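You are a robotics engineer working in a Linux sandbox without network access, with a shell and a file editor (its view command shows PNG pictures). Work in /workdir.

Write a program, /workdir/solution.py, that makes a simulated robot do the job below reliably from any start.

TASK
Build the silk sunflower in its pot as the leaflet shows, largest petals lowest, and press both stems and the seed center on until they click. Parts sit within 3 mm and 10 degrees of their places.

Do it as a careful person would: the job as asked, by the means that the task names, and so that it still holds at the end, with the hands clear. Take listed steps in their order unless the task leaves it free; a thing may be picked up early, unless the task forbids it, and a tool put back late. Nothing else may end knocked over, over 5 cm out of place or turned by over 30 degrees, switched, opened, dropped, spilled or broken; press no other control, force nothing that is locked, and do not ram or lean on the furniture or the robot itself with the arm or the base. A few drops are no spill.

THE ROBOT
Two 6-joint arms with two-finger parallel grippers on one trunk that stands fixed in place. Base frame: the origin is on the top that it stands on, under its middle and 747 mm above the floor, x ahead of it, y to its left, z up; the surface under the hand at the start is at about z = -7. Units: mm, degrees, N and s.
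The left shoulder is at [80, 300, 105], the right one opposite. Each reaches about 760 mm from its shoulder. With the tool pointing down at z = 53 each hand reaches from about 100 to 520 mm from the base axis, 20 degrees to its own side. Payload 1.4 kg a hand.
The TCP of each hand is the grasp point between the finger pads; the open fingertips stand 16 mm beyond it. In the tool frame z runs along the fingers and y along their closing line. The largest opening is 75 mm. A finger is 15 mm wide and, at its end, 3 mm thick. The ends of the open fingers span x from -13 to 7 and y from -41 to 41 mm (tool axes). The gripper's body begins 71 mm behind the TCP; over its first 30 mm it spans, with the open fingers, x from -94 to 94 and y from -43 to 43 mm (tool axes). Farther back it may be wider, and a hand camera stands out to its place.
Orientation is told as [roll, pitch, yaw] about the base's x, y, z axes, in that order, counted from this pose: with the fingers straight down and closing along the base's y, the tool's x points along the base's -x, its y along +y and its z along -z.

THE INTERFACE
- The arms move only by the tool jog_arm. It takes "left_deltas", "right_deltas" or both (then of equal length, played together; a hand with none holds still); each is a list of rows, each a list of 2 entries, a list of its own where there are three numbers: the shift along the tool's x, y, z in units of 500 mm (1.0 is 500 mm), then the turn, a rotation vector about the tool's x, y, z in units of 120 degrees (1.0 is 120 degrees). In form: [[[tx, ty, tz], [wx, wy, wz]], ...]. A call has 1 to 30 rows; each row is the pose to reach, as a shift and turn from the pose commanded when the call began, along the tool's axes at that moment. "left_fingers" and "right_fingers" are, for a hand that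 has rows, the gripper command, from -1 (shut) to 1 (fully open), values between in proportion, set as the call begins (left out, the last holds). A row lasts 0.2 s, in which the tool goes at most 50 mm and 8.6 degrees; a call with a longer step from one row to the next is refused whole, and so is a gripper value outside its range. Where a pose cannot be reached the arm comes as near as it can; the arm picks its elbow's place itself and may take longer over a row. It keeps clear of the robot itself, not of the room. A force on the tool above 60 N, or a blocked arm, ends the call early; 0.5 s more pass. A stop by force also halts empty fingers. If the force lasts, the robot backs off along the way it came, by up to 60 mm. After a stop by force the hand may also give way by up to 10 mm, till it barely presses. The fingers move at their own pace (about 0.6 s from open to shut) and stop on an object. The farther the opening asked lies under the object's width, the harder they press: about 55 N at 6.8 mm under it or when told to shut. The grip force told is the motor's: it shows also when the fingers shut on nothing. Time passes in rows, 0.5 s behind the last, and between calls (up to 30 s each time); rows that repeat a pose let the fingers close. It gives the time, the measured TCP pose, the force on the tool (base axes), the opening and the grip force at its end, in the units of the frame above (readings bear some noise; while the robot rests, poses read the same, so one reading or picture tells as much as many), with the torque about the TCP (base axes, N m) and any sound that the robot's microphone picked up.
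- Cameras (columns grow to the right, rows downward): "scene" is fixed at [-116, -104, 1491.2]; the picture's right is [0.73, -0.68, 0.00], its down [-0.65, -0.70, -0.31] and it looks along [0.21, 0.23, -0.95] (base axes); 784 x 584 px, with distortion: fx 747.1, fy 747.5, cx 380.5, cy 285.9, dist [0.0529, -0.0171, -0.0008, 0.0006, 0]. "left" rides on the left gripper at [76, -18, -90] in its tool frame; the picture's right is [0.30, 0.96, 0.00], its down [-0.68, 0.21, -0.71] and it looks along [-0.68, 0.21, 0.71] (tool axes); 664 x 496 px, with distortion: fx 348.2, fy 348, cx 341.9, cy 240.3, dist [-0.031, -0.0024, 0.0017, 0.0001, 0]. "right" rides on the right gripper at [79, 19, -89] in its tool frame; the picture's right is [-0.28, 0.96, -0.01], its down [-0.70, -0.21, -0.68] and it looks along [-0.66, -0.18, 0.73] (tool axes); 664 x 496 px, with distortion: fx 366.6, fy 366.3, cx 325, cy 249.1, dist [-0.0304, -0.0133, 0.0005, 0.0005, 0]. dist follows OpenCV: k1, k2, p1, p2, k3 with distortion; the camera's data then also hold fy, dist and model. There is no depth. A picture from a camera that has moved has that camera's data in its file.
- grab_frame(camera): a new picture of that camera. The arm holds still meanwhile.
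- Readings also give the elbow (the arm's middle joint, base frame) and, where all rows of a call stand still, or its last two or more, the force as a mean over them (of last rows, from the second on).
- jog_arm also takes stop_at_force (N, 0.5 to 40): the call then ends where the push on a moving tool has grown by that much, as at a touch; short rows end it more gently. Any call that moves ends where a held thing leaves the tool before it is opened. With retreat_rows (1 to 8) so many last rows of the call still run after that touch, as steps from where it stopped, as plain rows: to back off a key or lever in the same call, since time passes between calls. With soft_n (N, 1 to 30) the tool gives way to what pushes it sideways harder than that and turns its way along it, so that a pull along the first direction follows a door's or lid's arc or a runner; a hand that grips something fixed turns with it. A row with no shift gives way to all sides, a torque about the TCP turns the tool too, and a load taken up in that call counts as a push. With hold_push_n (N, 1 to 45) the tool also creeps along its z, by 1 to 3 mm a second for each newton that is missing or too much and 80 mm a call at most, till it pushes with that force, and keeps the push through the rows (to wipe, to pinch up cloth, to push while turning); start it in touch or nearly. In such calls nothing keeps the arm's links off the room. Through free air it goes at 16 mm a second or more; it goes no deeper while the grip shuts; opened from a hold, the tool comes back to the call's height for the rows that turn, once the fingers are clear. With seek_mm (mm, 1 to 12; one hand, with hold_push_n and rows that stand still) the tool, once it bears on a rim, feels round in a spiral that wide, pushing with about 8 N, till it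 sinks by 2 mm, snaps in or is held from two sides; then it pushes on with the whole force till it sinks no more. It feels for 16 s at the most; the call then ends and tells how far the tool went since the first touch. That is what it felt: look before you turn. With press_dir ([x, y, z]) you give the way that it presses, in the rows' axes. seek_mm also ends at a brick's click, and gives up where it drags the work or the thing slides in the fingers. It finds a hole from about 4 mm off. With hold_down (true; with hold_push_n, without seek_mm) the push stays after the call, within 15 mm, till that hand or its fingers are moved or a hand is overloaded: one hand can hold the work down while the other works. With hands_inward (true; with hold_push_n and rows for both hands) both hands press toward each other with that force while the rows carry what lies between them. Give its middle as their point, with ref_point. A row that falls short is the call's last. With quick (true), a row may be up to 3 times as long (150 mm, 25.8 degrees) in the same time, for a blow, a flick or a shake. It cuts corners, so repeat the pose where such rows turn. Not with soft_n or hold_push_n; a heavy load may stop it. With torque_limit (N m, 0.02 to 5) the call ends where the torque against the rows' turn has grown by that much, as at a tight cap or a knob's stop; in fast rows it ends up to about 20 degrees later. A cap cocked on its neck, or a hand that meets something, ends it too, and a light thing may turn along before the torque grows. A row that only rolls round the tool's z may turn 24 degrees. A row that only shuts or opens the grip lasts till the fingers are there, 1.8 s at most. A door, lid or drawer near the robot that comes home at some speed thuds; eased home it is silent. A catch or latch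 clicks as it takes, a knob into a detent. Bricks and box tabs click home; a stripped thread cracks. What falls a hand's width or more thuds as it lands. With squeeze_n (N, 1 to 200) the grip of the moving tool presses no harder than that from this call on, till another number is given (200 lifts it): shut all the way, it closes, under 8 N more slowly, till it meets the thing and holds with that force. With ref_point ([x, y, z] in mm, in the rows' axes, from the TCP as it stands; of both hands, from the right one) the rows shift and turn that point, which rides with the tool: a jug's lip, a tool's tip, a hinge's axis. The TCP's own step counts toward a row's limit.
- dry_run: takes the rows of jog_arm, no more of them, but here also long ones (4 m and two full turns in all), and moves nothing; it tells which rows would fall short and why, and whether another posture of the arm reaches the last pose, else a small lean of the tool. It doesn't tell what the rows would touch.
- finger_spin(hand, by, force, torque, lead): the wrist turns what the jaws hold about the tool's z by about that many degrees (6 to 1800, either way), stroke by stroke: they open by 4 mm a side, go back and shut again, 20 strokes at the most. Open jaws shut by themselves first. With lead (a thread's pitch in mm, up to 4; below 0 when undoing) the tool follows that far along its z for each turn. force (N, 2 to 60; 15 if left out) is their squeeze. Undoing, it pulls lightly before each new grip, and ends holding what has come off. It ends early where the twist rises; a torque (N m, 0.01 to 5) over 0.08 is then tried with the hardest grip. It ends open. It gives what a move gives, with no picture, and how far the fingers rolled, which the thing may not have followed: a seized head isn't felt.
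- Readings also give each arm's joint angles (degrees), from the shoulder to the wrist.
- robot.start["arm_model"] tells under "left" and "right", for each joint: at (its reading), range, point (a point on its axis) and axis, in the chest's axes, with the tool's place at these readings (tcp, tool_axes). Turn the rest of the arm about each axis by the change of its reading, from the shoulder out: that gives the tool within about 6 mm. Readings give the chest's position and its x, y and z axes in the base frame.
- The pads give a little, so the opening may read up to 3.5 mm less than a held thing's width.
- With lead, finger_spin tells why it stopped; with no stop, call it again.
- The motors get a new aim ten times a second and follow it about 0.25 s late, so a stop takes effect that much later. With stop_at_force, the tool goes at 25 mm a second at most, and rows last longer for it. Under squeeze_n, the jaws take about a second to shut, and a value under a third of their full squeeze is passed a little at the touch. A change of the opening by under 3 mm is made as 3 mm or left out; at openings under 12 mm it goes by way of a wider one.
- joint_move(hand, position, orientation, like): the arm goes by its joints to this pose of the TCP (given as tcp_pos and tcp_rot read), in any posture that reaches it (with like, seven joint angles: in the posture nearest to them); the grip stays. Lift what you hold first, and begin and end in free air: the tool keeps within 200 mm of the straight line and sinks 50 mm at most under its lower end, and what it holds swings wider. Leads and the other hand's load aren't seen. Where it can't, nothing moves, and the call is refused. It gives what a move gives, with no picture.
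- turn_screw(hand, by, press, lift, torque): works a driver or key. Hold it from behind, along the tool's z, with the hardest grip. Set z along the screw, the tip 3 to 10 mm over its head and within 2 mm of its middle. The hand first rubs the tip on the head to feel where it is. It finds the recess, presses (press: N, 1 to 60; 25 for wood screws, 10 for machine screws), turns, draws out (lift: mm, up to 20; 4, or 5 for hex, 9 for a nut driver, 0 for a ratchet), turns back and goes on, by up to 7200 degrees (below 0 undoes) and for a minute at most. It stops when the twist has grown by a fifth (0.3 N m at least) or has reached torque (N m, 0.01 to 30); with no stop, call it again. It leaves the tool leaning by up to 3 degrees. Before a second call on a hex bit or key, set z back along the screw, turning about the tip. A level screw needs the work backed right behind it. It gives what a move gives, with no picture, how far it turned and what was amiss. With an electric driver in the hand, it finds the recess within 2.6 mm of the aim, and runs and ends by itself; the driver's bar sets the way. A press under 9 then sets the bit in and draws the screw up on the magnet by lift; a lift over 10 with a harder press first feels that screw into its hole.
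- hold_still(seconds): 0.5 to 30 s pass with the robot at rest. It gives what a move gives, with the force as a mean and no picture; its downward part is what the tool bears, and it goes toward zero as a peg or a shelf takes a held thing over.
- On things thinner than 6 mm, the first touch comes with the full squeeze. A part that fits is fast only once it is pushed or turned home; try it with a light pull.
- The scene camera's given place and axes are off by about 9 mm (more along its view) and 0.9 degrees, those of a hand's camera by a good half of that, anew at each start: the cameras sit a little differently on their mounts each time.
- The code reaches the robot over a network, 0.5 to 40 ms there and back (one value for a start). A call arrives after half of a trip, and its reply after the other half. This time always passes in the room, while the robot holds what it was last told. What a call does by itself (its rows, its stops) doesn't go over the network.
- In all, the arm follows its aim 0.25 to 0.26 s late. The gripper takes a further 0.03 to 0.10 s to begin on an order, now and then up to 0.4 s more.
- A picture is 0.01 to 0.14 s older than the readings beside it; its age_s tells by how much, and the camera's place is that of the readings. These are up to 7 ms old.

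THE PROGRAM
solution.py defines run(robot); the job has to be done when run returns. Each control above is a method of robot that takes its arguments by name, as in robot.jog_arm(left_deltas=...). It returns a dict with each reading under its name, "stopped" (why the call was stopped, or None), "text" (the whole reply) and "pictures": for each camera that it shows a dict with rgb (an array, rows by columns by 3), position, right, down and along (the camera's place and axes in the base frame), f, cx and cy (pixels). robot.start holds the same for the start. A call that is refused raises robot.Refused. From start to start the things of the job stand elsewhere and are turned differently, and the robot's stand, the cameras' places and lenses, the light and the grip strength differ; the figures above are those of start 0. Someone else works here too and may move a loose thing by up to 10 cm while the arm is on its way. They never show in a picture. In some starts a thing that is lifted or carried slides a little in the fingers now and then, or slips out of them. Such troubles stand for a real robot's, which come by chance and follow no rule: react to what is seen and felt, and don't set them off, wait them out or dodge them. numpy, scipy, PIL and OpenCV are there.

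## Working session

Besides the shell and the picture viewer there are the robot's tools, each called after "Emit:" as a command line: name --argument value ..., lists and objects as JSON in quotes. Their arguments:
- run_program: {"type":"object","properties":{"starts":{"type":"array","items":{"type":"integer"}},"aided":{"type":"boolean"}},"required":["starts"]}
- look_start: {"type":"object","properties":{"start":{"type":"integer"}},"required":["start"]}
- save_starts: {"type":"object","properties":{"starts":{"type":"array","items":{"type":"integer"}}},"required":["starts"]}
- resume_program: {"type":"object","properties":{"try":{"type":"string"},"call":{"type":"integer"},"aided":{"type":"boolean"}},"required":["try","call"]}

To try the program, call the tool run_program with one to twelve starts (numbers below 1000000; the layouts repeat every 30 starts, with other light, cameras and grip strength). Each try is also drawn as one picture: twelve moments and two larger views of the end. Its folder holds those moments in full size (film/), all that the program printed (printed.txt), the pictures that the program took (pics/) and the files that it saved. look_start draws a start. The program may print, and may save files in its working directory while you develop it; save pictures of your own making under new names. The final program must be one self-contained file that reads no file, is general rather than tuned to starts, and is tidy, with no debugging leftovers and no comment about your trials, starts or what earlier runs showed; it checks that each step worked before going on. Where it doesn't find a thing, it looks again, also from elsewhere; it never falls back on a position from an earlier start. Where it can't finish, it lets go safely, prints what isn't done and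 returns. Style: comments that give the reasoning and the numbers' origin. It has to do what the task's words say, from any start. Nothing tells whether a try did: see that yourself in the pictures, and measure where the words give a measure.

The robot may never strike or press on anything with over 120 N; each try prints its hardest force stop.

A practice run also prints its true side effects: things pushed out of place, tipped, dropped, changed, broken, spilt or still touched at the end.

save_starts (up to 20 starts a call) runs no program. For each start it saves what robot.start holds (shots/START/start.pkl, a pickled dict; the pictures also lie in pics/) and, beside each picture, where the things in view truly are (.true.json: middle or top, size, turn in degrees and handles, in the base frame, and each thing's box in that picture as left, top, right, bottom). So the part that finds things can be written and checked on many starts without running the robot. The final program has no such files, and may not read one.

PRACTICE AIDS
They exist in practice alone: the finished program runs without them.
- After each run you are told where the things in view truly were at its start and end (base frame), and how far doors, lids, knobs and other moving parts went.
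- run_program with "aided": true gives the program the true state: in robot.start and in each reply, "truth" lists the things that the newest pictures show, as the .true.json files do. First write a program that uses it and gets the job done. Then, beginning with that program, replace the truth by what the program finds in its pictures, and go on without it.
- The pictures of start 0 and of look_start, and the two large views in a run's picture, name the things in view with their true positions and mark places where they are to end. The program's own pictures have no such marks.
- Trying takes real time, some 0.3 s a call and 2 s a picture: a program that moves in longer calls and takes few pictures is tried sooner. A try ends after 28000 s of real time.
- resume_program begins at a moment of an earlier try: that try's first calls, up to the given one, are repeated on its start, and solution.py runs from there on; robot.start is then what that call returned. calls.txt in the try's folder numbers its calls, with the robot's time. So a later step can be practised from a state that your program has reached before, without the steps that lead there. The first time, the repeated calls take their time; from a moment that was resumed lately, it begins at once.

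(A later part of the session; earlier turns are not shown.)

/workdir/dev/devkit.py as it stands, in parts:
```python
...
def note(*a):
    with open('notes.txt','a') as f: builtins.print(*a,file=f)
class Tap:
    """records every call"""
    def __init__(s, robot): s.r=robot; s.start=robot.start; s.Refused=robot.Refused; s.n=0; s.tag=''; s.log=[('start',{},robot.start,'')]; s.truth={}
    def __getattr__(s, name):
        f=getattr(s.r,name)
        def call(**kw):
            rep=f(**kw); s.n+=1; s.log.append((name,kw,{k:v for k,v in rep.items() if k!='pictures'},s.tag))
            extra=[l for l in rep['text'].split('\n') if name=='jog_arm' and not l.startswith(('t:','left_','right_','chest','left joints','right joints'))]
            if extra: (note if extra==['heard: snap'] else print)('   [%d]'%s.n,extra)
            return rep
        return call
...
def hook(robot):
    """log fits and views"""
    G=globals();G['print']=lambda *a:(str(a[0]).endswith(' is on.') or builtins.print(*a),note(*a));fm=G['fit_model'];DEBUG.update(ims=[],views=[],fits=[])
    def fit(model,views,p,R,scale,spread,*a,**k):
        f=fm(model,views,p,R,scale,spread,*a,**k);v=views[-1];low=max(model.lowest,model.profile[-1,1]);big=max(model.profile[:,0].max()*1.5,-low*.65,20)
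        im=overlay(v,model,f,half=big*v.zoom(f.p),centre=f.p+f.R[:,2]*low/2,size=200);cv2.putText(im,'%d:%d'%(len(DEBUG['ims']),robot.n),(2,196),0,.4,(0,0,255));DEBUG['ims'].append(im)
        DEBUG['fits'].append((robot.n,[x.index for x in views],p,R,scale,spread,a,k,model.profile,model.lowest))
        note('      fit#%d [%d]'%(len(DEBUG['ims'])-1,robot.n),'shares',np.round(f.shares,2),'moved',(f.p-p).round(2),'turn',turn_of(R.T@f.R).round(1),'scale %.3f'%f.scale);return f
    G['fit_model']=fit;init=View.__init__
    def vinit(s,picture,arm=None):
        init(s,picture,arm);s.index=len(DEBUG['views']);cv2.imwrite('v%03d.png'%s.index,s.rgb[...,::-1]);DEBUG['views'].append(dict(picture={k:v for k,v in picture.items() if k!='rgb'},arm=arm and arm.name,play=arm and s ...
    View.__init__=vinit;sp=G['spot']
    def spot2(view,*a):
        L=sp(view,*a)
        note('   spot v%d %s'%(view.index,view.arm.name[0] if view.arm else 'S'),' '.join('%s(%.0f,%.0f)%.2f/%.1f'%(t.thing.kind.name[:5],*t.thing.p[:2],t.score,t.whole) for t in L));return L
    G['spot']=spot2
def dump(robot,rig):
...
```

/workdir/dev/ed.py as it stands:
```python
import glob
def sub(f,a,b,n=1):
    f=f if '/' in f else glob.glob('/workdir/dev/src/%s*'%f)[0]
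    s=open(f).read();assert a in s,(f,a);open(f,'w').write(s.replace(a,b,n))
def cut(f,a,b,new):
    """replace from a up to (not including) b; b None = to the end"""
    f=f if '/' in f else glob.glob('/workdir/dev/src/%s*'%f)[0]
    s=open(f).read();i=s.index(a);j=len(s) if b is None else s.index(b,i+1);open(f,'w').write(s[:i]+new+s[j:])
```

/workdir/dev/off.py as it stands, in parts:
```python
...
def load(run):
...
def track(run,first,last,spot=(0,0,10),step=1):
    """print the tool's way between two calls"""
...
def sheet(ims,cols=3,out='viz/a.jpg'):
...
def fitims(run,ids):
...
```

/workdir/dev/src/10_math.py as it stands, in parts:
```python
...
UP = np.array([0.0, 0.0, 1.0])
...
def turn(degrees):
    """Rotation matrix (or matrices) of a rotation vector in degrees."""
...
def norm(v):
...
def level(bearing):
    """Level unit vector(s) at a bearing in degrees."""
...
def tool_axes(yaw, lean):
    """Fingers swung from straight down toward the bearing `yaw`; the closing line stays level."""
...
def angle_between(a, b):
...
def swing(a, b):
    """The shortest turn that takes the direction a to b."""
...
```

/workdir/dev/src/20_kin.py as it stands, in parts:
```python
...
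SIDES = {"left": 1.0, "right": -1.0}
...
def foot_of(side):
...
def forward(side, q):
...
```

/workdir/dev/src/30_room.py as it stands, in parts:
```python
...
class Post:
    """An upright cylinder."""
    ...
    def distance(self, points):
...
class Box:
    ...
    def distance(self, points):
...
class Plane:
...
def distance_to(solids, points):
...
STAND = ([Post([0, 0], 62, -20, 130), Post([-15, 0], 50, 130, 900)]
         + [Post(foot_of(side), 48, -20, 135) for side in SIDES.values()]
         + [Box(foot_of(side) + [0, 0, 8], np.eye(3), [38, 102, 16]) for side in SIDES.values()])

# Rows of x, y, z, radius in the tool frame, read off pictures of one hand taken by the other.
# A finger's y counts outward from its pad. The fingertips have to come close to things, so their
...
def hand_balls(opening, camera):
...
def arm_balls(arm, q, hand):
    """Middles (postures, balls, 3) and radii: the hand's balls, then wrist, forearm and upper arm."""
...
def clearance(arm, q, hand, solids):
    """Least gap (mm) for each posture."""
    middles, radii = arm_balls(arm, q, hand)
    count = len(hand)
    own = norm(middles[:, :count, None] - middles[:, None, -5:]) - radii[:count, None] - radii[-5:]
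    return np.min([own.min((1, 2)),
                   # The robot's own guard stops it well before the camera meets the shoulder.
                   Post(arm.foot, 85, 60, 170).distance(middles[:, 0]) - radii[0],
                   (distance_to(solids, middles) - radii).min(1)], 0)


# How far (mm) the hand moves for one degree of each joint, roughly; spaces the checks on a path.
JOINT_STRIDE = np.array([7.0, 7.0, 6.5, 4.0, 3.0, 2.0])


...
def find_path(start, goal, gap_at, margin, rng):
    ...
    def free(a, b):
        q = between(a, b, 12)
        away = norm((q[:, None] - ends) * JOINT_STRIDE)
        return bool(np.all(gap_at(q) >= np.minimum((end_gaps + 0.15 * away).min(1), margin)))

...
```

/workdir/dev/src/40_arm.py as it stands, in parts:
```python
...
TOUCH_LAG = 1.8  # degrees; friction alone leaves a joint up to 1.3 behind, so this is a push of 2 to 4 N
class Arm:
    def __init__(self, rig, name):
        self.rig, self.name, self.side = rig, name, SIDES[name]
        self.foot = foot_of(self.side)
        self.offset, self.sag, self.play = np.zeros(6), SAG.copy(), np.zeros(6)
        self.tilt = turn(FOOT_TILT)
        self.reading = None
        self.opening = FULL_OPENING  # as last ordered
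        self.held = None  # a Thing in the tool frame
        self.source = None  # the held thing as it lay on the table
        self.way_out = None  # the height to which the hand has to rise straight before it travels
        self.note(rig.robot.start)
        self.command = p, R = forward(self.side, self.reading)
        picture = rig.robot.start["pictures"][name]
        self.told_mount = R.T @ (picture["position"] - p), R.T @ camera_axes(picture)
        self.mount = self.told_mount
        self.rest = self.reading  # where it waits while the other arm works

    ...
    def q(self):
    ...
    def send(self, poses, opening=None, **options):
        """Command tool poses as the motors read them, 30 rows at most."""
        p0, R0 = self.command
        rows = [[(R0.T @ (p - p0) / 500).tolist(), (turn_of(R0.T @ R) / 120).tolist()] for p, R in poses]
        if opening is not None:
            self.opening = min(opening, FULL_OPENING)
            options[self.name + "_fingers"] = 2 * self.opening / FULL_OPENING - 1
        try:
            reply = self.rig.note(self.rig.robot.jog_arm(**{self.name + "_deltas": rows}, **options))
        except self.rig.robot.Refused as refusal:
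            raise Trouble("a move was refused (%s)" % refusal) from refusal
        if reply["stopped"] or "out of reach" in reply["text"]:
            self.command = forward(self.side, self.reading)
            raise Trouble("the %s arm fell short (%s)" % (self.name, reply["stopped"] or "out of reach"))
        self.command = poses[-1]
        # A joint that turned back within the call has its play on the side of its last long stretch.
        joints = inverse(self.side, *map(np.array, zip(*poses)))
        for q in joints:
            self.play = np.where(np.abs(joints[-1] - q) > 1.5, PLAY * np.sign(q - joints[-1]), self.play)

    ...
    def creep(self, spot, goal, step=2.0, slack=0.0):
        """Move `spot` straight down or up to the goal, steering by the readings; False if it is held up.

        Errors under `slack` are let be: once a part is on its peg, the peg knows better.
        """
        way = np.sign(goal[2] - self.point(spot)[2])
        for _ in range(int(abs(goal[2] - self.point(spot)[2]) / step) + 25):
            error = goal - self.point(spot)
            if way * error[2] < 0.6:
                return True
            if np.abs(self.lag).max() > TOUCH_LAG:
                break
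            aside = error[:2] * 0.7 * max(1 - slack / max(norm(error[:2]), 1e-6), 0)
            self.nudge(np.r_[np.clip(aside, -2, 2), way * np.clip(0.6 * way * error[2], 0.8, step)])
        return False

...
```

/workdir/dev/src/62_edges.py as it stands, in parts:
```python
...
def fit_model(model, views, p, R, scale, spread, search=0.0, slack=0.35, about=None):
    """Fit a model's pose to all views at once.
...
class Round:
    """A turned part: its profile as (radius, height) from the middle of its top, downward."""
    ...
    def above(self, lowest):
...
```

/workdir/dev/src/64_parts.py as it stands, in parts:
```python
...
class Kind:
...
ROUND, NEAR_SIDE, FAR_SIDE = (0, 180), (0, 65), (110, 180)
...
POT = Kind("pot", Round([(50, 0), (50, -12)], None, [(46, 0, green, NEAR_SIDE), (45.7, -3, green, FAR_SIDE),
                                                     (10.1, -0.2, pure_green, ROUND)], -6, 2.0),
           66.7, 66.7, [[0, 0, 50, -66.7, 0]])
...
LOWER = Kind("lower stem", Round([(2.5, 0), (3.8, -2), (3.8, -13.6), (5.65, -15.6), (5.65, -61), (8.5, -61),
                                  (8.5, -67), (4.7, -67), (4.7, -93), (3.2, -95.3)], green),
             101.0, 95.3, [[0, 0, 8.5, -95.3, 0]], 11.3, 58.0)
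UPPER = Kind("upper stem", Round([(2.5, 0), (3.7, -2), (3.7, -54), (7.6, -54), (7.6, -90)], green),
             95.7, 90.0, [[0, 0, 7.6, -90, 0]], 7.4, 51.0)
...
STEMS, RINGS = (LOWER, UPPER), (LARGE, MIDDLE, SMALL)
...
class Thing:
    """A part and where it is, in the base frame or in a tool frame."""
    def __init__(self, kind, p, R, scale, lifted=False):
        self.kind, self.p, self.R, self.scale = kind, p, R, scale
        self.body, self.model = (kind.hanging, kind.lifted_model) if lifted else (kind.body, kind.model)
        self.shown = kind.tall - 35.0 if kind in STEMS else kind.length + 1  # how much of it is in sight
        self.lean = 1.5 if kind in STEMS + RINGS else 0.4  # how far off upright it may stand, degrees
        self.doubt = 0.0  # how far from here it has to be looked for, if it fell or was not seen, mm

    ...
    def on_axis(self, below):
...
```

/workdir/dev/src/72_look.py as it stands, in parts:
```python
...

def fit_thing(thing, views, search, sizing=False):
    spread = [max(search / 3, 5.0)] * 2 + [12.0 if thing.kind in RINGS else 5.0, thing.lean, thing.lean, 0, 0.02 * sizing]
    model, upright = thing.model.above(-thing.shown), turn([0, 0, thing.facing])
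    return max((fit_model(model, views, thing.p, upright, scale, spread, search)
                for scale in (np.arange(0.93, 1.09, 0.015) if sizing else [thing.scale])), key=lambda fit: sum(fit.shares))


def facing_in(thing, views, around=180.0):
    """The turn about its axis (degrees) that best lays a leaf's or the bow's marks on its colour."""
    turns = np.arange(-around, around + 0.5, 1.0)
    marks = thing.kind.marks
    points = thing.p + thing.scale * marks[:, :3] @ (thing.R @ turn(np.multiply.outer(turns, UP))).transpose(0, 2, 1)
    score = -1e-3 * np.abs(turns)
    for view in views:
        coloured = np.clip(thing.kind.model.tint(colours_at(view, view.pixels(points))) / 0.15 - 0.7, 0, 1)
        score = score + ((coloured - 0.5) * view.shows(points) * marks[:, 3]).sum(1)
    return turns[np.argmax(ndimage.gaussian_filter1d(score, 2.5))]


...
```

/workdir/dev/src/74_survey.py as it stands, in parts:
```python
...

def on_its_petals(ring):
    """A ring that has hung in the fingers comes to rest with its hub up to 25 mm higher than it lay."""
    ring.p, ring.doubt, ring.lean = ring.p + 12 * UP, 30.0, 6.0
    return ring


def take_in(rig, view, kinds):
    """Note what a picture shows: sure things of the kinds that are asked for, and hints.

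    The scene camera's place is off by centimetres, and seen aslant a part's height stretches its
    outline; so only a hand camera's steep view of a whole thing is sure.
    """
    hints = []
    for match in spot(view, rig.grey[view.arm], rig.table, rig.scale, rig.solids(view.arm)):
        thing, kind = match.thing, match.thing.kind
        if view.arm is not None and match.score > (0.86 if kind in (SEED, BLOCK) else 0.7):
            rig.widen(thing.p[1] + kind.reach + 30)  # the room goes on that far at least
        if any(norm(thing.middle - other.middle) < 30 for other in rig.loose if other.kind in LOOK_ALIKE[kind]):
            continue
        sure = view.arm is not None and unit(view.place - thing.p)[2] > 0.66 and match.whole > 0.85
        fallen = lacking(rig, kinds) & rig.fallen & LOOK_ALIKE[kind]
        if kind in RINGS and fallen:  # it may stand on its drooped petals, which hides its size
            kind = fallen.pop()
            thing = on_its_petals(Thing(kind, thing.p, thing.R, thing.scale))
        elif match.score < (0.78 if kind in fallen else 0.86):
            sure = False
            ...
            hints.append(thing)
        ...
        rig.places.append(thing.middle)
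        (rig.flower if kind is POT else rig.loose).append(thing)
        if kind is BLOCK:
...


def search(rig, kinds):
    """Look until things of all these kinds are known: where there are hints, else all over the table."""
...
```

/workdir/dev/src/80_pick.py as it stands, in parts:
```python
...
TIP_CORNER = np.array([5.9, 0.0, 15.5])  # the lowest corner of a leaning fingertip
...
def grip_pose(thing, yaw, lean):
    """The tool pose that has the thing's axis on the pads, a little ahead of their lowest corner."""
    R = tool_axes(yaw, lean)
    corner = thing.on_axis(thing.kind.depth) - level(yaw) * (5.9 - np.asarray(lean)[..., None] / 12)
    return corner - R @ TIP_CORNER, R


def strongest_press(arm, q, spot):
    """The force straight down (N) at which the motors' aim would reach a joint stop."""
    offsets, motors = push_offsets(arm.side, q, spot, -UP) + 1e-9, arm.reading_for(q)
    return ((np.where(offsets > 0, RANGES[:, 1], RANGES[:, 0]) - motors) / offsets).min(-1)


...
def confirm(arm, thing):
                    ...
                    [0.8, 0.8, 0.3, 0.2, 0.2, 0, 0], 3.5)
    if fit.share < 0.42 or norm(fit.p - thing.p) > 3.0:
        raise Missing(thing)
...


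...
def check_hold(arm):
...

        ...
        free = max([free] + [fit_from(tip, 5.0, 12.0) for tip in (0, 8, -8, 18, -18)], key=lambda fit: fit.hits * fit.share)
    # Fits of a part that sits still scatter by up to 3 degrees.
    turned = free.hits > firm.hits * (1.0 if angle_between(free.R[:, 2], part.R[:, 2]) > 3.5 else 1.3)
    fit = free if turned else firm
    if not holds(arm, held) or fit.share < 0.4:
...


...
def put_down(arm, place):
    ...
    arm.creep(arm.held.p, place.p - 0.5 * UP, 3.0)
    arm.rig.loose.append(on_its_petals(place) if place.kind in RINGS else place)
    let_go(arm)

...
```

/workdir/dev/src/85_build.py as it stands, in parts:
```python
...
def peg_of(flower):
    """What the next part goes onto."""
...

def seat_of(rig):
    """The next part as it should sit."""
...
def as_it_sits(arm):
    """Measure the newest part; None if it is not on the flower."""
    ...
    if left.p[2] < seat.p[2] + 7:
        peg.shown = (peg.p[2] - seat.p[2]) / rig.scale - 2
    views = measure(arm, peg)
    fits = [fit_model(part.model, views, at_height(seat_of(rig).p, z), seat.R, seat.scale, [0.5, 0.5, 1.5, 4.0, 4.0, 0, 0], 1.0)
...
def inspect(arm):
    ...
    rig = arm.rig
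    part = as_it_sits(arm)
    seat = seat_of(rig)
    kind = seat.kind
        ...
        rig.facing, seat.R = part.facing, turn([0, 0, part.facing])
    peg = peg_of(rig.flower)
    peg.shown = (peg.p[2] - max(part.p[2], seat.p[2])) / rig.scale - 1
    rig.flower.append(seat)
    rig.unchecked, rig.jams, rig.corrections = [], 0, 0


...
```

```bash
cd /workdir && cat > /tmp/g.py <<'E'
exec(open('/workdir/dev/off.py').read())
import re,collections
D=pickle.load(open('runs/027_start24/guard.pkl','rb'))
G=dict(cam=[0],tip=[1,2,3,11,12,13],fing=[4,5,6,14,15,16],carr=[7,8,9,10,17,18,19,20],body=list(range(21,30)),mot=[30,31,32],brk=[33,34,35],wri=[36,37],fore=list(range(38,43)),up=list(range(43,48)))
grp={i:n for n,I in G.items() for i in I}
S=[]
for side,w,cam,Q,text in D:
    m=re.search(r'\(row (\d+): ([^;)]*)',text);arm=types.SimpleNamespace(side=side,foot=foot_of(side),tilt=np.eye(3))
    k=int(m.group(1))-1 if m else 30
    M,r=arm_balls(arm,Q,hand_balls(w,cam));S.append((side,w,Q,k,m and m.group(2),M,r))
E
cat > /tmp/a.py <<'E'
exec(open('/tmp/g.py').read())
print(collections.Counter(s[4] for s in S))
T=collections.defaultdict(list)
for side,w,Q,k,why,M,r in S:
    st=np.array([s.distance(M[min(k,29)])-r for s in STAND]);i,j=np.unravel_index(st.argmin(),st.shape)
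    n=['mastbase','mast','foot','foot','plate','plate'][i]+('' if i<2 else '-own' if (i%2==0)==(side>0) else '-oth')
    T[n,grp[j]].append((st.min(),k<30))
for key,v in sorted(T.items()):
    v=np.array(v);b=v[v[:,1]>0,0]
    if len(v)>6: print(key,len(v),'refused',len(b),np.percentile(b,[0,50,90,100]).round() if len(b) else '')
E
python3 /tmp/a.py
```

```text
Counter({None: 958, "the arm would meet the robot's body": 582, 'joint 4 at its end (1 is at the shoulder': 164, 'joint 6 at its end (1 is at the shoulder': 61, 'joint 4, 6 at its end (1 is at the shoulder': 23, 'the arm would meet the other arm': 12})
('foot-own', 'cam') 271 refused 221 [-12.   4.  13.  46.]
('foot-own', 'carr') 158 refused 144 [-2. 11. 21. 62.]
('foot-own', 'up') 210 refused 210 [64. 67. 70. 70.]
('mast', 'body') 9 refused 2 [12. 40. 62. 67.]
('mast', 'brk') 12 refused 0 
('mast', 'cam') 143 refused 0 
('mast', 'carr') 56 refused 13 [-8.  5. 44. 45.]
('mast', 'fore') 149 refused 44 [-1. 20. 57. 64.]
('mast', 'wri') 18 refused 2 [-9. -5. -3. -2.]
('mastbase', 'body') 31 refused 5 [-13.   6.  22.  22.]
('mastbase', 'brk') 8 refused 0 
('mastbase', 'cam') 267 refused 2 [4. 6. 8. 9.]
('mastbase', 'carr') 275 refused 55 [-6. 26. 52. 69.]
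('mastbase', 'fing') 50 refused 12 [14. 36. 53. 68.]
('plate-oth', 'tip') 9 refused 9 [ 2. 16. 35. 44.]
('plate-own', 'cam') 8 refused 2 [2. 4. 5. 5.]
('plate-own', 'fing') 16 refused 16 [ 5. 16. 39. 54.]
('plate-own', 'tip') 91 refused 90 [-1. 11. 21. 33.]
```

```bash
cd /workdir && cat > /tmp/a.py <<'E'
exec(open('/tmp/g.py').read())
print(collections.Counter((s[4] and s[4][:9],min(s[3],11)) for s in S if s[4]))
T=collections.defaultdict(list);n_=0
for side,w,Q,k,why,M,r in S:
    if why and ('body' not in why or k<11): continue
    st=np.array([s.distance(M[min(k,29)])-r for s in STAND]);i,j=np.unravel_index(st.argmin(),st.shape)
    n=['mastbase','mast','foot','foot','plate','plate'][i]+('' if i<2 else '-own' if (i%2==0)==(side>0) else '-oth')
    T[n,grp[j]].append((st.min(),k<30))
    if k<30 and st.min()>28 and n_<14:
        n_+=1;p,R=forward(side,Q[k]);print(int(side),w,k,Q[k].round(),p.round(),'z',R[:,2].round(1),'x',R[:,0].round(1),n,grp[j],round(st.min()),M[k,j].round())
for key,v in sorted(T.items()):
    v=np.array(v);b=v[v[:,1]>0,0]
    if len(b)>3: print(key,len(v),'refused',len(b),np.percentile(b,[0,50,90,100]).round() if len(b) else '')
E
python3 /tmp/a.py
```

```text
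Counter({('the arm w', 11): 585, ('joint 4 a', 8): 58, ('joint 4 a', 11): 44, ('joint 4 a', 9): 41, ('joint 6 a', 8): 37, ('joint 6 a', 9): 16, ('joint 4 a', 7): 15, ('joint 4, ', 9): 11, ('joint 4, ', 8): 10, ('the arm w', 9): 9, ('joint 6 a', 11): 7, ('joint 4 a', 10): 6, ('joint 4, ', 11): 2, ('joint 6 a', 7): 1})
-1 75 19 [ 62.  -2. 122.  30.  50. -48.] [148.  38.  91.] z [-0.4  0.6 -0.7] x [ 0.3 -0.6 -0.7] mastbase fing 37 [111.  11. 132.]
-1 75 21 [-113.  -27.  139.   66.   95.   70.] [  28. -442.   62.] z [-0.1  0.  -1. ] x [ 1.  -0.  -0.1] foot-own carr 29 [  32. -389.  116.]
-1 75 20 [ 58. -24. 132.  79.  91. -12.] [ 120. -228.   96.] z [-0.  -0.1 -1. ] x [-0.3 -0.9  0.1] foot-own fing 36 [  79. -206.  128.]
-1 75 16 [ 62.  -4. 120.  35.  52. -48.] [147.  31. 104.] z [-0.4  0.6 -0.7] x [ 0.4 -0.6 -0.7] mastbase fing 36 [109.   6. 145.]
-1 75 14 [ 44. -17. 141.  49.  59. -76.] [ 169. -129.   33.] z [-0.3  0.4 -0.9] x [ 0.4 -0.7 -0.5] plate-own fing 53 [ 138. -165.   63.]
-1 75 22 [ 81.  21. 103.   6.  89.  -1.] [134. 201.  74.] z [ 0.1  0.8 -0.6] x [-0.1 -0.6 -0.8] mast fore 29 [100. -37. 294.]
-1 75 24 [ 79.  31.  83.  37.  67. -35.] [109. 188.  63.] z [-0.3  0.5 -0.8] x [ 0.4 -0.7 -0.6] foot-oth carr 37 [133. 243. 161.]
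-1 75 25 [ 77.  30.  88.  24.  71. -22.] [137. 204.  59.] z [-0.2  0.6 -0.7] x [ 0.2 -0.7 -0.7] plate-oth tip 30 [ 98. 201.  51.]
-1 75 14 [ 43. -19. 140.  51.  62. -76.] [ 175. -139.   38.] z [-0.2  0.4 -0.9] x [ 0.4 -0.8 -0.5] plate-own fing 54 [ 141. -174.   68.]
-1 75 17 [ 67.  10. 110.  37.  64. -48.] [164.  57.  59.] z [-0.3  0.5 -0.8] x [ 0.4 -0.7 -0.5] mastbase carr 43 [111.  49. 138.]
-1 75 20 [-97. -26. 139.  68.  98.  91.] [  63. -452.   58.] z [-0.1  0.  -1. ] x [ 1.  -0.1 -0.1] plate-own tip 29 [  67. -413.   48.]
-1 75 17 [ 63.  -4. 120.  36.  54. -49.] [148.  25. 100.] z [-0.4  0.6 -0.7] x [ 0.4 -0.6 -0.7] mastbase fing 35 [109.   1. 141.]
-1 75 20 [ 78.  25.  99.  10.  78. -11.] [143. 204.  60.] z [-0.   0.7 -0.7] x [ 0.  -0.7 -0.7] plate-oth tip 32 [103. 210.  53.]
-1 39 17 [ 70.  11. 121.  18.  58. -42.] [133.  79.  30.] z [-0.3  0.6 -0.7] x [ 0.4 -0.6 -0.7] mastbase carr 43 [111.  52.  90.]
('foot-oth', 'carr') 5 refused 5 [10. 16. 36. 37.]
('foot-own', 'brk') 6 refused 4 [-3.  0.  2.  2.]
('foot-own', 'cam') 271 refused 221 [-12.   4.  13.  46.]
('foot-own', 'carr') 157 refused 143 [-2. 11. 21. 53.]
('foot-own', 'fing') 5 refused 5 [ 9. 17. 29. 36.]
('mast', 'carr') 47 refused 4 [-2.  3.  8. 10.]
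('mast', 'fore') 121 refused 16 [-1. 14. 29. 32.]
('mastbase', 'body') 31 refused 5 [-13.   6.  22.  22.]
('mastbase', 'carr') 260 refused 40 [-6. 14. 37. 51.]
('mastbase', 'fing') 48 refused 10 [14. 35. 46. 53.]
('plate-oth', 'tip') 8 refused 8 [ 2. 15. 31. 32.]
('plate-own', 'fing') 16 refused 16 [ 5. 16. 39. 54.]
('plate-own', 'tip') 91 refused 90 [-1. 11. 21. 33.]
```

```bash
cd /workdir && cat > /tmp/a.py <<'E'
exec(open('/tmp/g.py').read())
A=[];B=[]
for side,w,Q,k,why,M,r in S:
    if why and ('body' not in why or k<11): continue
    p,R=forward(side,Q);A.append((p[k-1],R[k-1],w))
    if k<30: B.append((p[k],R[k],w,(distance_to(STAND,M[k])-r).min()))
pa,Ra,wa=map(np.array,zip(*A));pb,Rb,wb,gb=map(np.array,zip(*B))
C=np.stack(np.meshgrid(np.arange(-110,111,11.),np.arange(-100,101,12.5),np.arange(-170,40,12.)),-1).reshape(-1,3)
groups=dict(mb=STAND[:1],foot=STAND[2:4],plate=STAND[4:]);cov={}
for n,sol in groups.items():
    rho=np.concatenate([np.sort(distance_to(sol,pa[:,None]+c@Ra.transpose(0,2,1)),0)[1] for c in np.array_split(C,20)])
    db=np.concatenate([distance_to(sol,pb[:,None]+c@Rb.transpose(0,2,1)) for c in np.array_split(C,20)],1)
    cov[n]=(rho,db<rho+1)
left=np.ones(len(pb),bool);print(len(pb),(gb>20).sum(),(gb[wb==75]>20).mean(),(gb[wb==39]>20).mean())
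for _ in range(12):
    n,j=max(((n,cov[n][1][left].sum(0).argmax()) for n in cov),key=lambda x:cov[x[0]][1][left,x[1]].sum())
    c=cov[n][1][:,j]&left;print(n,C[j],cov[n][0][j].round(),c.sum(),(gb[c]>20).sum());left&=~c
print(left.sum(),np.sort(gb[left]).round()[-25:])
E
python3 /tmp/a.py
```

```text
573 70 0.14007782101167315 0.10759493670886076
foot [ 110.    0. -110.] -7.0 16 0
foot [  0.  50. -74.] 14.0 15 0
foot [110.   0. -74.] -18.0 14 0
foot [ 11. -50. -74.] 10.0 12 0
foot [ 110.    0. -134.] -7.0 12 0
plate [  0. -25.  22.] 2.0 12 0
foot [ 110.   50. -122.] -13.0 11 0
plate [ 0.  37.5 22. ] -4.0 11 0
foot [-33.   0. -86.] 64.0 10 0
foot [-99.   12.5 -38. ] 32.0 10 4
foot [55.  62.5 -2. ] -31.0 10 0
foot [ 99.  75. -50.] -38.0 9 0
431 [32. 32. 32. 33. 33. 33. 34. 35. 35. 35. 36. 36. 37. 37. 37. 43. 43. 46. 46. 46. 51. 53. 53. 53. 54.]
```

```bash
cd /workdir && cat > /tmp/a.py <<'E'
exec(open('/tmp/g.py').read())
n=0
for (side,w,Q,k,why,M,r),d in zip(S,D):
    if why and 'body' in why and k>=11:
        g=(distance_to(STAND,M)-r).min(1)
        if g[k]>40 and n<3 or g[k]<-5 and 3<=n<5: n+=1;print(g[10::2].round(),d[-1][:260])
E
python3 /tmp/a.py
```

```text
[66. 63. 53. 43. 34. 26. 19. 14. 10.  3.] right hand would fall short: row 15, 25, 26, 27, 28, 29, 30 (row 15: the arm would meet the robot's body; short by 6.0 mm and 313.0 degrees; no clear posture reaches the last pose from here)
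[65. 63. 54. 44. 34. 24. 13.  3. -2. -6.] right hand would fall short: row 15, 25, 26, 27, 28, 29, 30 (row 15: the arm would meet the robot's body; short by 6.0 mm and 317.0 degrees; no clear posture reaches the last pose from here)
[66. 59. 53. 46. 39. 32. 25. 19. 12.  6.] right hand would fall short: row 18 (row 18: the arm would meet the robot's body; short by 3.0 mm and 280.0 degrees; another posture of the arm reaches the last pose)
[ 66.  57.  42.  27.  13.  -0.  -8. -10. -11. -13.] right hand would fall short: row 23, 24, 25, 26, 27, 28, 29, 30 (row 23: the arm would meet the robot's body; short by 8.0 mm and 3.0 degrees; no clear posture reaches the last pose from here)
[66. 65. 57. 48. 39. 30. 22. 13.  5. -2.] right hand would fall short: row 30 (row 30: the arm would meet the robot's body; short by 6.0 mm and 2.0 degrees; no clear posture reaches the last pose from here; it does with the tool turned by [-7.0, 13.0, 0.0] degrees about the base axes)
```

```bash
cd /workdir && cat > /tmp/a.py <<'E'
exec(open('/tmp/g.py').read())
T=collections.defaultdict(list);n_=0
for (side,w,Q,k,why,M,r),d in zip(S,D):
    if why and ('body' not in why or k<11): continue
    sh=0
    if why:
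        m=re.search(r'short by ([\d.]+) mm and ([\d.]+)',d[-1]);sh=float(m.group(1))
        if float(m.group(2))>10 or sh>20: continue
    st=np.array([s.distance(M[min(k,29)])-r for s in STAND]);i,j=np.unravel_index(st.argmin(),st.shape)
    n=['mastbase','mast','foot','foot','plate','plate'][i]+('' if i<2 else '-own' if (i%2==0)==(side>0) else '-oth')
    T[n,grp[j]].append((st.min()+sh,k<30))
    if k<30 and st.min()+sh>30 and n_<10:
        n_+=1;p,R=forward(side,Q[k]);print(int(side),w,k,Q[k].round(),p.round(),'z',R[:,2].round(1),'x',R[:,0].round(1),n,grp[j],round(st.min()),M[k,j].round())
for key,v in sorted(T.items()):
    v=np.array(v);b=v[v[:,1]>0,0]
    if len(b)>1: print(key,len(v),'refused',len(b),np.percentile(b,[0,50,90,100]).round() if len(b) else '')
d=pickle.load(open('runs/025_start24/dump.pkl','rb'))
print(d['log'][765][2]['text'][-900:])
E
python3 /tmp/a.py; grep -n "676" runs/025_start2/printed.txt | cut -c1-300
```

```text
-1 75 21 [-113.  -27.  139.   66.   95.   70.] [  28. -442.   62.] z [-0.1  0.  -1. ] x [ 1.  -0.  -0.1] foot-own carr 29 [  32. -389.  116.]
-1 75 20 [ 58. -24. 132.  79.  91. -12.] [ 120. -228.   96.] z [-0.  -0.1 -1. ] x [-0.3 -0.9  0.1] foot-own fing 36 [  79. -206.  128.]
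-1 75 21 [-97. -29. 137.  70.  93.  77.] [  75. -444.   72.] z [-0.1 -0.  -1. ] x [ 1.   0.1 -0.1] foot-own carr 27 [  69. -391.  126.]
-1 75 24 [-107.  -30.  139.   68.   72.  -79.] [  26. -440.   65.] z [ 0.3 -0.1 -1. ] x [-0.8  0.4 -0.3] foot-own carr 25 [  39. -388.  118.]
-1 75 21 [-111.  -25.  139.   65.   91.   70.] [  43. -448.   57.] z [-0. -0. -1.] x [ 1. -0. -0.] plate-own tip 26 [  44. -409.   46.]
-1 75 22 [ 81.  21. 103.   6.  89.  -1.] [134. 201.  74.] z [ 0.1  0.8 -0.6] x [-0.1 -0.6 -0.8] mast fore 29 [100. -37. 294.]
-1 75 20 [-103.  -27.  141.   65.   90.   88.] [  70. -453.   53.] z [ 0.  0. -1.] x [ 1.  -0.2  0. ] plate-own tip 25 [  77. -415.   42.]
-1 75 25 [ 77.  30.  88.  24.  71. -22.] [137. 204.  59.] z [-0.2  0.6 -0.7] x [ 0.2 -0.7 -0.7] plate-oth tip 30 [ 98. 201.  51.]
-1 75 23 [-76. -30. 142.  65. 119.  85.] [  55. -449.   54.] z [-0.5 -0.1 -0.9] x [ 0.8  0.3 -0.5] plate-own tip 27 [  37. -414.   45.]
-1 75 20 [-97. -26. 139.  68.  98.  91.] [  63. -452.   58.] z [-0.1  0.  -1. ] x [ 1.  -0.1 -0.1] plate-own tip 29 [  67. -413.   48.]
('foot-oth', 'carr') 4 refused 4 [20. 23. 34. 39.]
('foot-own', 'brk') 6 refused 4 [ 3.  7. 10. 11.]
('foot-own', 'cam') 271 refused 221 [-5.  9. 18. 49.]
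('foot-own', 'carr') 155 refused 141 [ 4. 16. 25. 57.]
('foot-own', 'fing') 5 refused 5 [13. 20. 34. 41.]
('mast', 'fore') 119 refused 14 [10. 18. 32. 37.]
('mastbase', 'cam') 267 refused 2 [14. 14. 14. 15.]
('mastbase', 'carr') 223 refused 3 [10. 12. 15. 16.]
('plate-oth', 'tip') 7 refused 7 [17. 19. 36. 37.]
('plate-own', 'cam') 8 refused 2 [ 8. 10. 11. 11.]
('plate-own', 'fing') 14 refused 14 [13. 22. 28. 29.]
('plate-own', 'tip') 91 refused 90 [ 5. 16. 28. 39.]
t: 986.0
left_tcp_pos: [277.5, 291.4, 318.8]
left_tcp_rot: [-0.6, -44.8, -3.0]
left_force: [-0.4, -0.1, 1.3]
left_ft_torque: [-0.03, 0.01, -0.03]
left_gripper_width: 74.9
left_grasp_force: 0.1
left_joint angles: [1.0, -26.5, 0.0, 85.1, 76.7, 87.9, -1.4]
left_elbow: [-37.8, 301.9, 340.9]
right_tcp_pos: [73.8, -145.2, 37.8]
right_tcp_rot: [-0.4, -11.4, 29.3]
right_force: [1.0, -0.6, 1.9]
right_ft_torque: [-0.06, 0.01, 0.04]
right_gripper_width: 74.9
right_grasp_force: 0.0
right_joint angles: [82.0, -24.8, 0.0, 142.7, 55.4, 99.2, 52.3]
right_elbow: [46.9, -390.0, 345.0]
right hand out of reach, approached as far as the arm can: row 19 (row 19: the arm would meet the robot's body; short by 7.0 mm and 2.0 degrees)
right joints allow a turn about the tool's z of: [0.0, -50.0]
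chest position: [-0.1, 0.1, 105.0]
chest axes: [[1.0, 0.0, 0.0], [0.0, 1.0, 0.0], [0.0, 0.0, 1.0]]
13:   [676] ["left hand out of reach, approached as far as the arm can: row 23 (row 23: the arm would meet the robot's body; short by 12.0 mm and 2.0 degrees)"]
14:Trouble: the left arm fell short (out of reach) 676
```

```bash
cd /workdir && for s in 10 11; do grep -B7 -A0 "did not slide" runs/025_start$s/notes.txt | cut -c1-130; done; grep -B2 "has slid" runs/025_start4/notes.txt | grep -v '^--' | cut -c1-110 | head -30; grep -B3 "not where" runs/025_start3/notes.txt | cut -c1-130 | head -10; grep -c "has slid" runs/025*/notes.txt
```

```text
@451
      fit#104 [453] shares [0.95] moved [ 2.41 -0.83 -0.76] turn [-0.1 -0.   0. ] scale 0.968
      fit#105 [455] shares [0.9 0.8] moved [-1.83  0.56  0.62] turn [-0. -0.  0.] scale 0.968
      fit#106 [457] shares [0.96] moved [-0.01 -0.06  0.08] turn [ 0. -0.  0.] scale 0.961
      fit#107 [457] shares [0.96] moved [-1.6   0.96 -0.57] turn [ 0. -2.  0.] scale 0.962
   entered (0, 0) [-0.8  1.  -5.1] 477
   down [-0.7  1.1  6.8] [ 1.  -0.7  2.4] clicks 0 481
Trouble: the upper stem did not slide onto its peg 487
@572
      fit#113 [575] shares [0.91] moved [ 0.2  -0.97 -0.48] turn [ 0.1 -0.1  0. ] scale 0.970
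      fit#114 [577] shares [0.91 0.99] moved [0.35 0.67 0.02] turn [-0.2 -0.1  0. ] scale 0.970
      fit#115 [579] shares [0.97] moved [-0.02 -0.05  0.03] turn [-0.  0. -0.] scale 0.968
      fit#116 [579] shares [0.97] moved [-0.03 -0.05  0.03] turn [-0.1  0.  -0. ] scale 0.968
   entered (0, 0) [ 0.9  0.2 -4.5] 587
   down [ 0.9  0.4 40.6] [ 2.4 -4.3  2.3] clicks 0 589
Trouble: the calyx did not slide onto its peg 596
      fit#91 [379] shares [0.58] moved [ 0.2  -0.31  0.95] turn [0.7 0.5 0. ] scale 1.029
      fit#92 [379] shares [0.38] moved [ 0.39 -1.16  0.46] turn [-1.8 -5.1  0. ] scale 1.031
The leaf has slid in the fingers.
      fit#100 [385] shares [0.36] moved [-1.71 -0.47 -0.4 ] turn [-2.5  3.5 -0. ] scale 1.030
      fit#101 [385] shares [0.29] moved [-3.87 -2.77  7.23] turn [1.1 5.5 0. ] scale 1.030
The leaf has slid in the fingers.
      fit#107 [387] shares [0.53] moved [2.95 1.41 1.56] turn [ 4.9 -0.5  0. ] scale 1.029
      fit#108 [387] shares [0.33] moved [ 1.48 -0.51  4.55] turn [ 3.4 -0.6  0. ] scale 1.032
The leaf has slid in the fingers.
      fit#114 [389] shares [0.43] moved [-0.87  0.06 -0.52] turn [-1.1  3.1  0. ] scale 1.031
      fit#115 [389] shares [0.28] moved [-1.8  -1.88  6.71] turn [ 1.9  2.1 -0. ] scale 1.028
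The leaf has slid in the fingers.
      fit#148 [602] shares [0.59] moved [ 0.76  0.94 -0.88] turn [-0.1  0.1 -0. ] scale 1.029
      fit#149 [602] shares [0.86] moved [ 0.36  0.76 -1.25] turn [-5.6  2.3 -0. ] scale 1.031
The calyx has slid in the fingers.
@292
      fit#72 [294] shares [0.19] moved [-0.67 14.63 -0.63] turn [-0.  0.  0.] scale 0.982
      fit#73 [296] shares [0.21] moved [-20.97  -0.78  12.97] turn [0. 0. 0.] scale 0.982
Trouble: the leaf is not where it was 296
--
      fit#76 [307] shares [0.91 0.99] moved [-1.6  -0.54  0.92] turn [-0.1  0.4  0. ] scale 0.982
leaf right score 6.8 lean 25 yaw 48
      fit#77 [309] shares [0.97] moved [-3.    1.65  0.13] turn [-0. -0. -0.] scale 0.982
Trouble: the leaf is not where it was 309
runs/025_start10/notes.txt:3
runs/025_start11/notes.txt:1
runs/025_start2/notes.txt:1
runs/025_start24/notes.txt:0
runs/025_start3/notes.txt:0
runs/025_start4/notes.txt:5
```

```bash
cd /workdir && cat > /tmp/a.py <<'E'
exec(open('/workdir/dev/off.py').read())
run='runs/025_start4'
sheet(fitims(run,[83,84,85,86,87,88,89,95,96,102,103,109,110,116,117,118]),8)
track('runs/025_start10',474,482);track('runs/025_start11',584,590)
E
python3 /tmp/a.py; sed -n '/fit#8[3-9] /p;/fit#9[56] /p' runs/025_start4/notes.txt | cut -c1-110; grep -A12 "fit#115 " runs/025_start4/notes.txt | cut -c1-110
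```

```text
474 l [319.2  75.8 164.4] lag [-0.1 -1.1  0.5 -1.1  0.3  0.1] F [ 2.5 -1.8  1.3] w 6.5
475 l [319.2  75.7 163.7] lag [-0.2 -0.8  0.3 -1.1  0.4  0.1] F [ 2.4 -1.8  1.5] w 6.5
476 l [319.3  75.6 163. ] lag [-0.1 -0.7  0.2 -1.2  0.4  0.1] F [ 2.  -0.9  1.8] w 6.5
477 l [319.4  75.7 162.1] lag [-0.1 -0.6  0.1 -1.3  0.3  0.1] F [-1.7 -0.3 -0.7] w 6.5
478 l [319.3  75.8 161. ] lag [-0.1 -0.5  0.1 -1.4  0.3  0.1] F [ 1.5 -1.5  2.3] w 6.5
479 l [319.3  75.8 161. ] lag [-0.1 -0.5  0.3 -1.6  0.3  0.1] F [ 0.3 -0.7  1.8] w 6.5
480 l [319.4  75.7 160.7] lag [-0.  -0.4  0.3 -1.7  0.4  0.2] F [0.2 0.2 0.7] w 6.5
481 l [319.5  75.8 160.5] lag [-0.  -0.3  0.4 -1.9  0.3  0.2] F [ 1.  -0.7  2.4] w 6.5
482 l [319.3  76.  158.4] lag [-0.1 -0.1 -0.4  0.2 -0.1 -0. ] F [ 0.7 -1.1 -0.8] w 6.5
584 l [286.8 -78.7 208.2] lag [-0.2 -1.5  1.  -1.1 -0.4 -0.4] F [ 0.4 -0.2  0.5] w 21.1
585 l [286.7 -78.4 206.3] lag [-0.1 -1.8  1.4 -1.3 -0.4 -0.3] F [ 2.  -4.6  2.7] w 21.1
586 l [286.8 -78.5 204.7] lag [-0.1 -1.7  1.  -1.  -0.3 -0.2] F [-1.2  1.5 -0.9] w 21.1
587 l [286.5 -78.5 204.3] lag [-0.  -1.4  0.7 -0.7 -0.3 -0.1] F [ 2.5 -4.9  3.6] w 21.1
588 l [286.5 -78.4 201.7] lag [ 0.  -1.6  1.2 -1.  -0.2 -0.1] F [ 3.2 -6.8  4.8] w 21.1
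589 l [286.6 -78.5 197.6] lag [ 0.1 -1.9  1.8 -1.4 -0.2 -0.1] F [ 2.4 -4.3  2.3] w 21.1
590 l [286.8 -78.7 196. ] lag [-0.  -0.4  0.2 -0.2 -0.  -0. ] F [-2.8  3.7 -3.9] w 21.1
      fit#83 [364] shares [0.97] moved [-2.29  0.09  0.04] turn [-0. -0.  0.] scale 1.031
      fit#84 [366] shares [0.97 0.95] moved [ 0.79 -0.81 -0.63] turn [-0. -0.  0.] scale 1.031
      fit#85 [368] shares [0.94] moved [0.08 0.05 0.09] turn [-0.1 -0.  -0. ] scale 1.031
      fit#86 [379] shares [0.63] moved [ 0.6  -0.67  0.92] turn [-0.2 -0.1  0. ] scale 1.028
      fit#87 [379] shares [0.61] moved [ 0.44 -0.66  0.86] turn [-1.1 -0.4  0. ] scale 1.029
      fit#88 [379] shares [0.61] moved [ 0.44 -0.66  0.86] turn [-1.1 -0.4  0. ] scale 1.029
      fit#89 [379] shares [0.65] moved [ 1.11 -0.51  0.84] turn [2.  1.6 0. ] scale 1.030
      fit#95 [385] shares [0.62] moved [-0.07 -0.05  0.  ] turn [-0. -0.  0.] scale 1.030
      fit#96 [385] shares [0.61] moved [ 0.01 -0.01  0.01] turn [ 0.2 -0.1 -0. ] scale 1.030
      fit#115 [389] shares [0.28] moved [-1.8  -1.88  6.71] turn [ 1.9  2.1 -0. ] scale 1.028
The leaf has slid in the fingers.
   entered (0, 0) [-0.   0.4 -6.6] 404
   entered (0, 0) [ 0.6 -0.4 -5.1] 414
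   down [ 2.3 -4.5  2.5] [ 2.1 -3.1  6.5] clicks 0 426
      fit#116 [427] shares [0.88] moved [-0.18 -0.94 -1.43] turn [0.1 0.  0. ] scale 1.031
@430
      fit#117 [432] shares [0.29] moved [-10.65 -11.69  -0.27] turn [-0.1  0.  -0. ] scale 1.031
      fit#118 [434] shares [0.85] moved [ 1.73 -3.6   0.84] turn [-0.1 -0.3 -0. ] scale 1.031
      fit#119 [437] shares [0.83 0.23] moved [0.64 2.24 1.61] turn [-0.1 -0.3  0. ] scale 1.031
      fit#120 [439] shares [0.83 0.66] moved [-0.6  -1.91 -1.24] turn [-0.  -0.2  0. ] scale 1.031
      fit#121 [439] shares [0.8  0.65] moved [-0.5   0.24  2.67] turn [ 0.6  6.2 -0. ] scale 1.031
      fit#122 [439] shares [0.79 0.65] moved [-0.49  0.35  0.85] turn [ 0.7  6.2 -0. ] scale 1.031
```

View /workdir/viz/a.jpg

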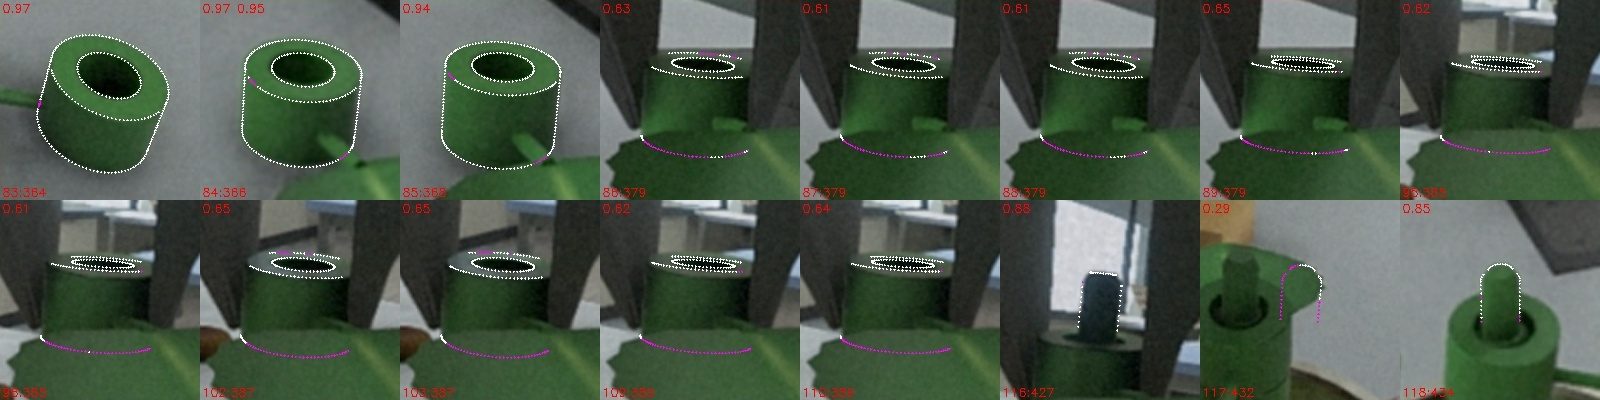

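```bash
cd /workdir/dev && cat > /tmp/e.py <<'E'
from ed import *
sub('30','''# Rows of x, y, z, radius''','''# The robot's own guard stops an arm about 2 cm before the feet, the plates and the upper mast.
GUARD = ([Post([-15, 0], 72, 220, 900)] + [Post(foot_of(side), 68, -20, 152) for side in SIDES.values()]
         + [Box(foot_of(side) + [0, 0, 8], np.eye(3), [56, 120, 34]) for side in SIDES.values()])

# Rows of x, y, z, radius''')
cut('30','''    return np.min([own.min((1, 2)),''','''

# How far (mm) the hand''','''    guard = np.minimum((distance_to(GUARD, middles) - radii).min(1),
                       Post(arm.foot, 85, 60, 170).distance(middles[:, 0]) - radii[0])  # camera and shoulder
    return np.min([own.min((1, 2)), guard - arm.shyness, (distance_to(solids, middles) - radii).min(1)], 0)
''')
sub('30','''away = norm((q[:, None] - ends) * JOINT_STRIDE)''','''away = np.maximum(norm((q[:, None] - ends) * JOINT_STRIDE) - 25, 0)''')
sub('40','''        self.note(rig.robot.start)
''','''        self.shyness = 0.0  # more room (mm) for the robot's guard, once that has stopped the arm
        self.note(rig.robot.start)
''')
sub('40','''            self.command = forward(self.side, self.reading)
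            raise''','''            self.command = forward(self.side, self.reading)
            self.shyness += 6.0 * ("robot's body" in reply["text"])
            raise''')
sub('40','''        Errors under `slack` are let be: once a part is on its peg, the peg knows better.
''','''        With `slack`, the part is on its peg: the peg knows better than errors under that, and it rubs.
''')
sub('40','''> TOUCH_LAG:''','''> TOUCH_LAG + 0.6 * bool(slack):''')
sub('64','''        self.doubt = 0.0 ''','''        self.guide = None  # a coarse model by which it is found, if its own is easily mistaken
        self.doubt = 0.0 ''')
sub('64','''UPPER = Kind(''','''# With both leaves on, only its tip shows, green on green; the collar under it tells where that is.
TIP_AND_COLLAR = Round([*LOWER.model.profile[:3], (3.8, -15.6), (11.2, -15.6), (11.2, -30)], green,
                       [(6.05, -15.6, dark, NEAR_SIDE), (11.2, -15.6, None, NEAR_SIDE)], -24)
UPPER = Kind(''')
cut('72','''def fit_thing''','''

def facing_in''','''def fit_thing(thing, views, search, sizing=False):
    spread = [max(search / 3, 5.0)] * 2 + [12.0 if thing.kind in RINGS or thing.doubt else 5.0]
    spread += [thing.lean, thing.lean, 0, 0.02 * sizing]
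    model, p, upright = thing.model.above(-thing.shown), thing.p, turn([0, 0, thing.facing])
    if thing.guide is not None:
        p, search = fit_model(thing.guide, views, p, upright, thing.scale, spread, search).p, 3.5
    tips = [thing.R] + [turn(18 * level(a)) @ upright for a in range(0, 360, 72)] if thing.lean > 3 else [upright]
    scales = np.arange(0.93, 1.09, 0.015) if sizing else [thing.scale]
    return max((fit_model(model, views, p, R, scale, spread, search) for R in tips for scale in scales),
               key=lambda fit: sum(fit.shares))
''')
cut('74','''def on_its_petals''','''

def take_in''','''def unsettled(thing):
    """A fallen part may lean on another; a ring that has hung stands up to 25 mm higher, on its petals."""
    thing.p, thing.doubt, thing.lean = thing.p + (12 if thing.kind in RINGS else 4) * UP, 30.0, 8.0
    return thing
''')
sub('74','''            kind = fallen.pop()
            thing = on_its_petals(Thing(kind, thing.p, thing.R, thing.scale))
''','''            kind = fallen.pop()
            thing = Thing(kind, thing.p, thing.R, thing.scale)
''')
sub('74','''        (rig.flower if kind is POT else rig.loose).append(thing)''','''        (rig.flower if kind is POT else rig.loose).append(unsettled(thing) if kind in rig.fallen else thing)''')
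sub('80','on_its_petals(place)','unsettled(place)')
cut('80','''    R = tool_axes(yaw, lean)
    corner''','''

def strongest''','''    tipped = swing(UP, thing.R[:, 2])
    R = tipped @ tool_axes(yaw, lean)
    corner = thing.on_axis(thing.kind.depth) - level(yaw) @ tipped.T * (5.9 - np.asarray(lean)[..., None] / 12)
    return corner - R @ TIP_CORNER, R
''')
sub('80','''norm(fit.p - thing.p) > 3.0:''','''norm(fit.p - thing.p) > (4.5 if fit.share > 0.8 else 3.0):''')
cut('80','''    # Fits of a part that sits still''','''    fit = free if''','''    # Good fits of a part that sits still scatter by up to 3 degrees, poor ones by more.
    plain = free.share > 0.75 and angle_between(free.R[:, 2], part.R[:, 2]) > 3.5
    turned = free.hits > firm.hits * (1.0 if plain else 1.3)
''')
sub('85','''        peg.shown = (peg.p[2] - seat.p[2]) / rig.scale - 2
''','''        cover(peg, seat.p[2] + 1)
''')
sub('85','''    peg = peg_of(rig.flower)
    peg.shown = (peg.p[2] - max(part.p[2], seat.p[2])) / rig.scale - 1
    rig.flower.append(seat)
    rig.unchecked, rig.jams, rig.corrections = [], 0, 0
''','''    cover(peg_of(rig.flower), max(part.p[2], seat.p[2]))
    rig.flower.append(seat)
    rig.unchecked, rig.jams, rig.corrections = [], 0, 0
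    for each in rig.arms:
        each.shyness = 0.0
''')
sub('85','''def seat_of(rig):''','''def cover(peg, height):
    """Note that parts hide the peg up to a height."""
    peg.shown = (peg.p[2] - height) / peg.scale - 1
    peg.guide = TIP_AND_COLLAR if peg.kind is LOWER and peg.shown < 20 else None


def seat_of(rig):''')
sub('85','''    part = as_it_sits(arm)
''','''    part = as_it_sits(arm) or as_it_sits(arm)
''')
sub('./devkit.py',"'left joints','right joints'","'left joints','right joints','stops so far'")
sub('./devkit.py',"""(str(a[0]).endswith(' is on.') or builtins.print(*a),note(*a))""","""(str(a[0]).endswith(' is on.') or str(a[0]).startswith('   blocked') or say(*a),note(*a))""")
sub('./devkit.py',"class Tap:","""SAID={}
def say(*a):
    k=str(a[:2])[:70] if not str(a[0]).startswith('   [') else str(a[1])[:40];SAID[k]=SAID.get(k,0)+1
    if SAID[k]<3: builtins.print(' '.join(map(str,a))[:170])
class Tap:""")
E
python3 /tmp/e.py 2>&1 || PYTHONPATH=. python3 /tmp/e.py; cd ..; grep -n "stops so far" runs/025_start24/printed.txt | head -2 | cut -c1-250; cat dev/feas.py
```

```text
Traceback (most recent call last):
  File "/tmp/e.py", line 1, in <module>
    from ed import *
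ModuleNotFoundError: No module named 'ed'
17:   [815] ['stops so far: 1', "stopped in row 9 (right hand): the arm was blocked (arm near the robot's body); the commanded pose is now the measured one"]
19:   [816] ['stops so far: 1']
exec(open('/workdir/dev/off.py').read())
def start_rig(k):
    st=pickle.load(open(f'shots/{k}/start.pkl','rb'));T={}
    for f in glob.glob(f'shots/{k}/pics/*.true.json'):
        j=json.load(open(f));j=j if isinstance(j,list) else j[[x for x in j if isinstance(j[x],list)][0]]
        for t in j: T[t['name'],tuple(t['centre'])]=t
    st['truth']=list(T.values());rig=Rig(types.SimpleNamespace(start=st));truth_things(rig);rig.scale=rig.flower[0].scale
    rig.places+=[t.middle for t in rig.loose];rig.widen(max([440]+[t.p[1]+t.kind.reach+30 for t in rig.loose]))
    for kind in ORDER:
        if kind in lacking(rig,ORDER) and kind not in STEMS: rig.loose.append(free_places(rig,Thing(kind,UP,np.eye(3),1),1)[0])
    return rig
if __name__=='__main__':
  for k in map(int,sys.argv[1:]):
    rig=start_rig(k);out=[];t=time.time()
    if lacking(rig,ORDER): print(k,'stems unknown');continue
    for kind in ORDER[1:]:
        if kind is BOW: tot,rig.facing,trapped=max(rehearse(rig,f) for f in np.arange(0.,360,20))
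        g,there=next_grip(rig);out.append('%s%3.1f/%2d'%(g.arm.name[0],g.score,g.lean) if g.score>0 else '   X   ');rig.loose.remove(g.thing);rig.flower.append(seat_of(rig))
    print('%2d'%k,rig.flower[0].p[:2],'%3.0f'%rig.facing,' '.join(out),[x[0].kind.name for x in trapped],'%.0fs'%(time.time()-t),flush=True)
```

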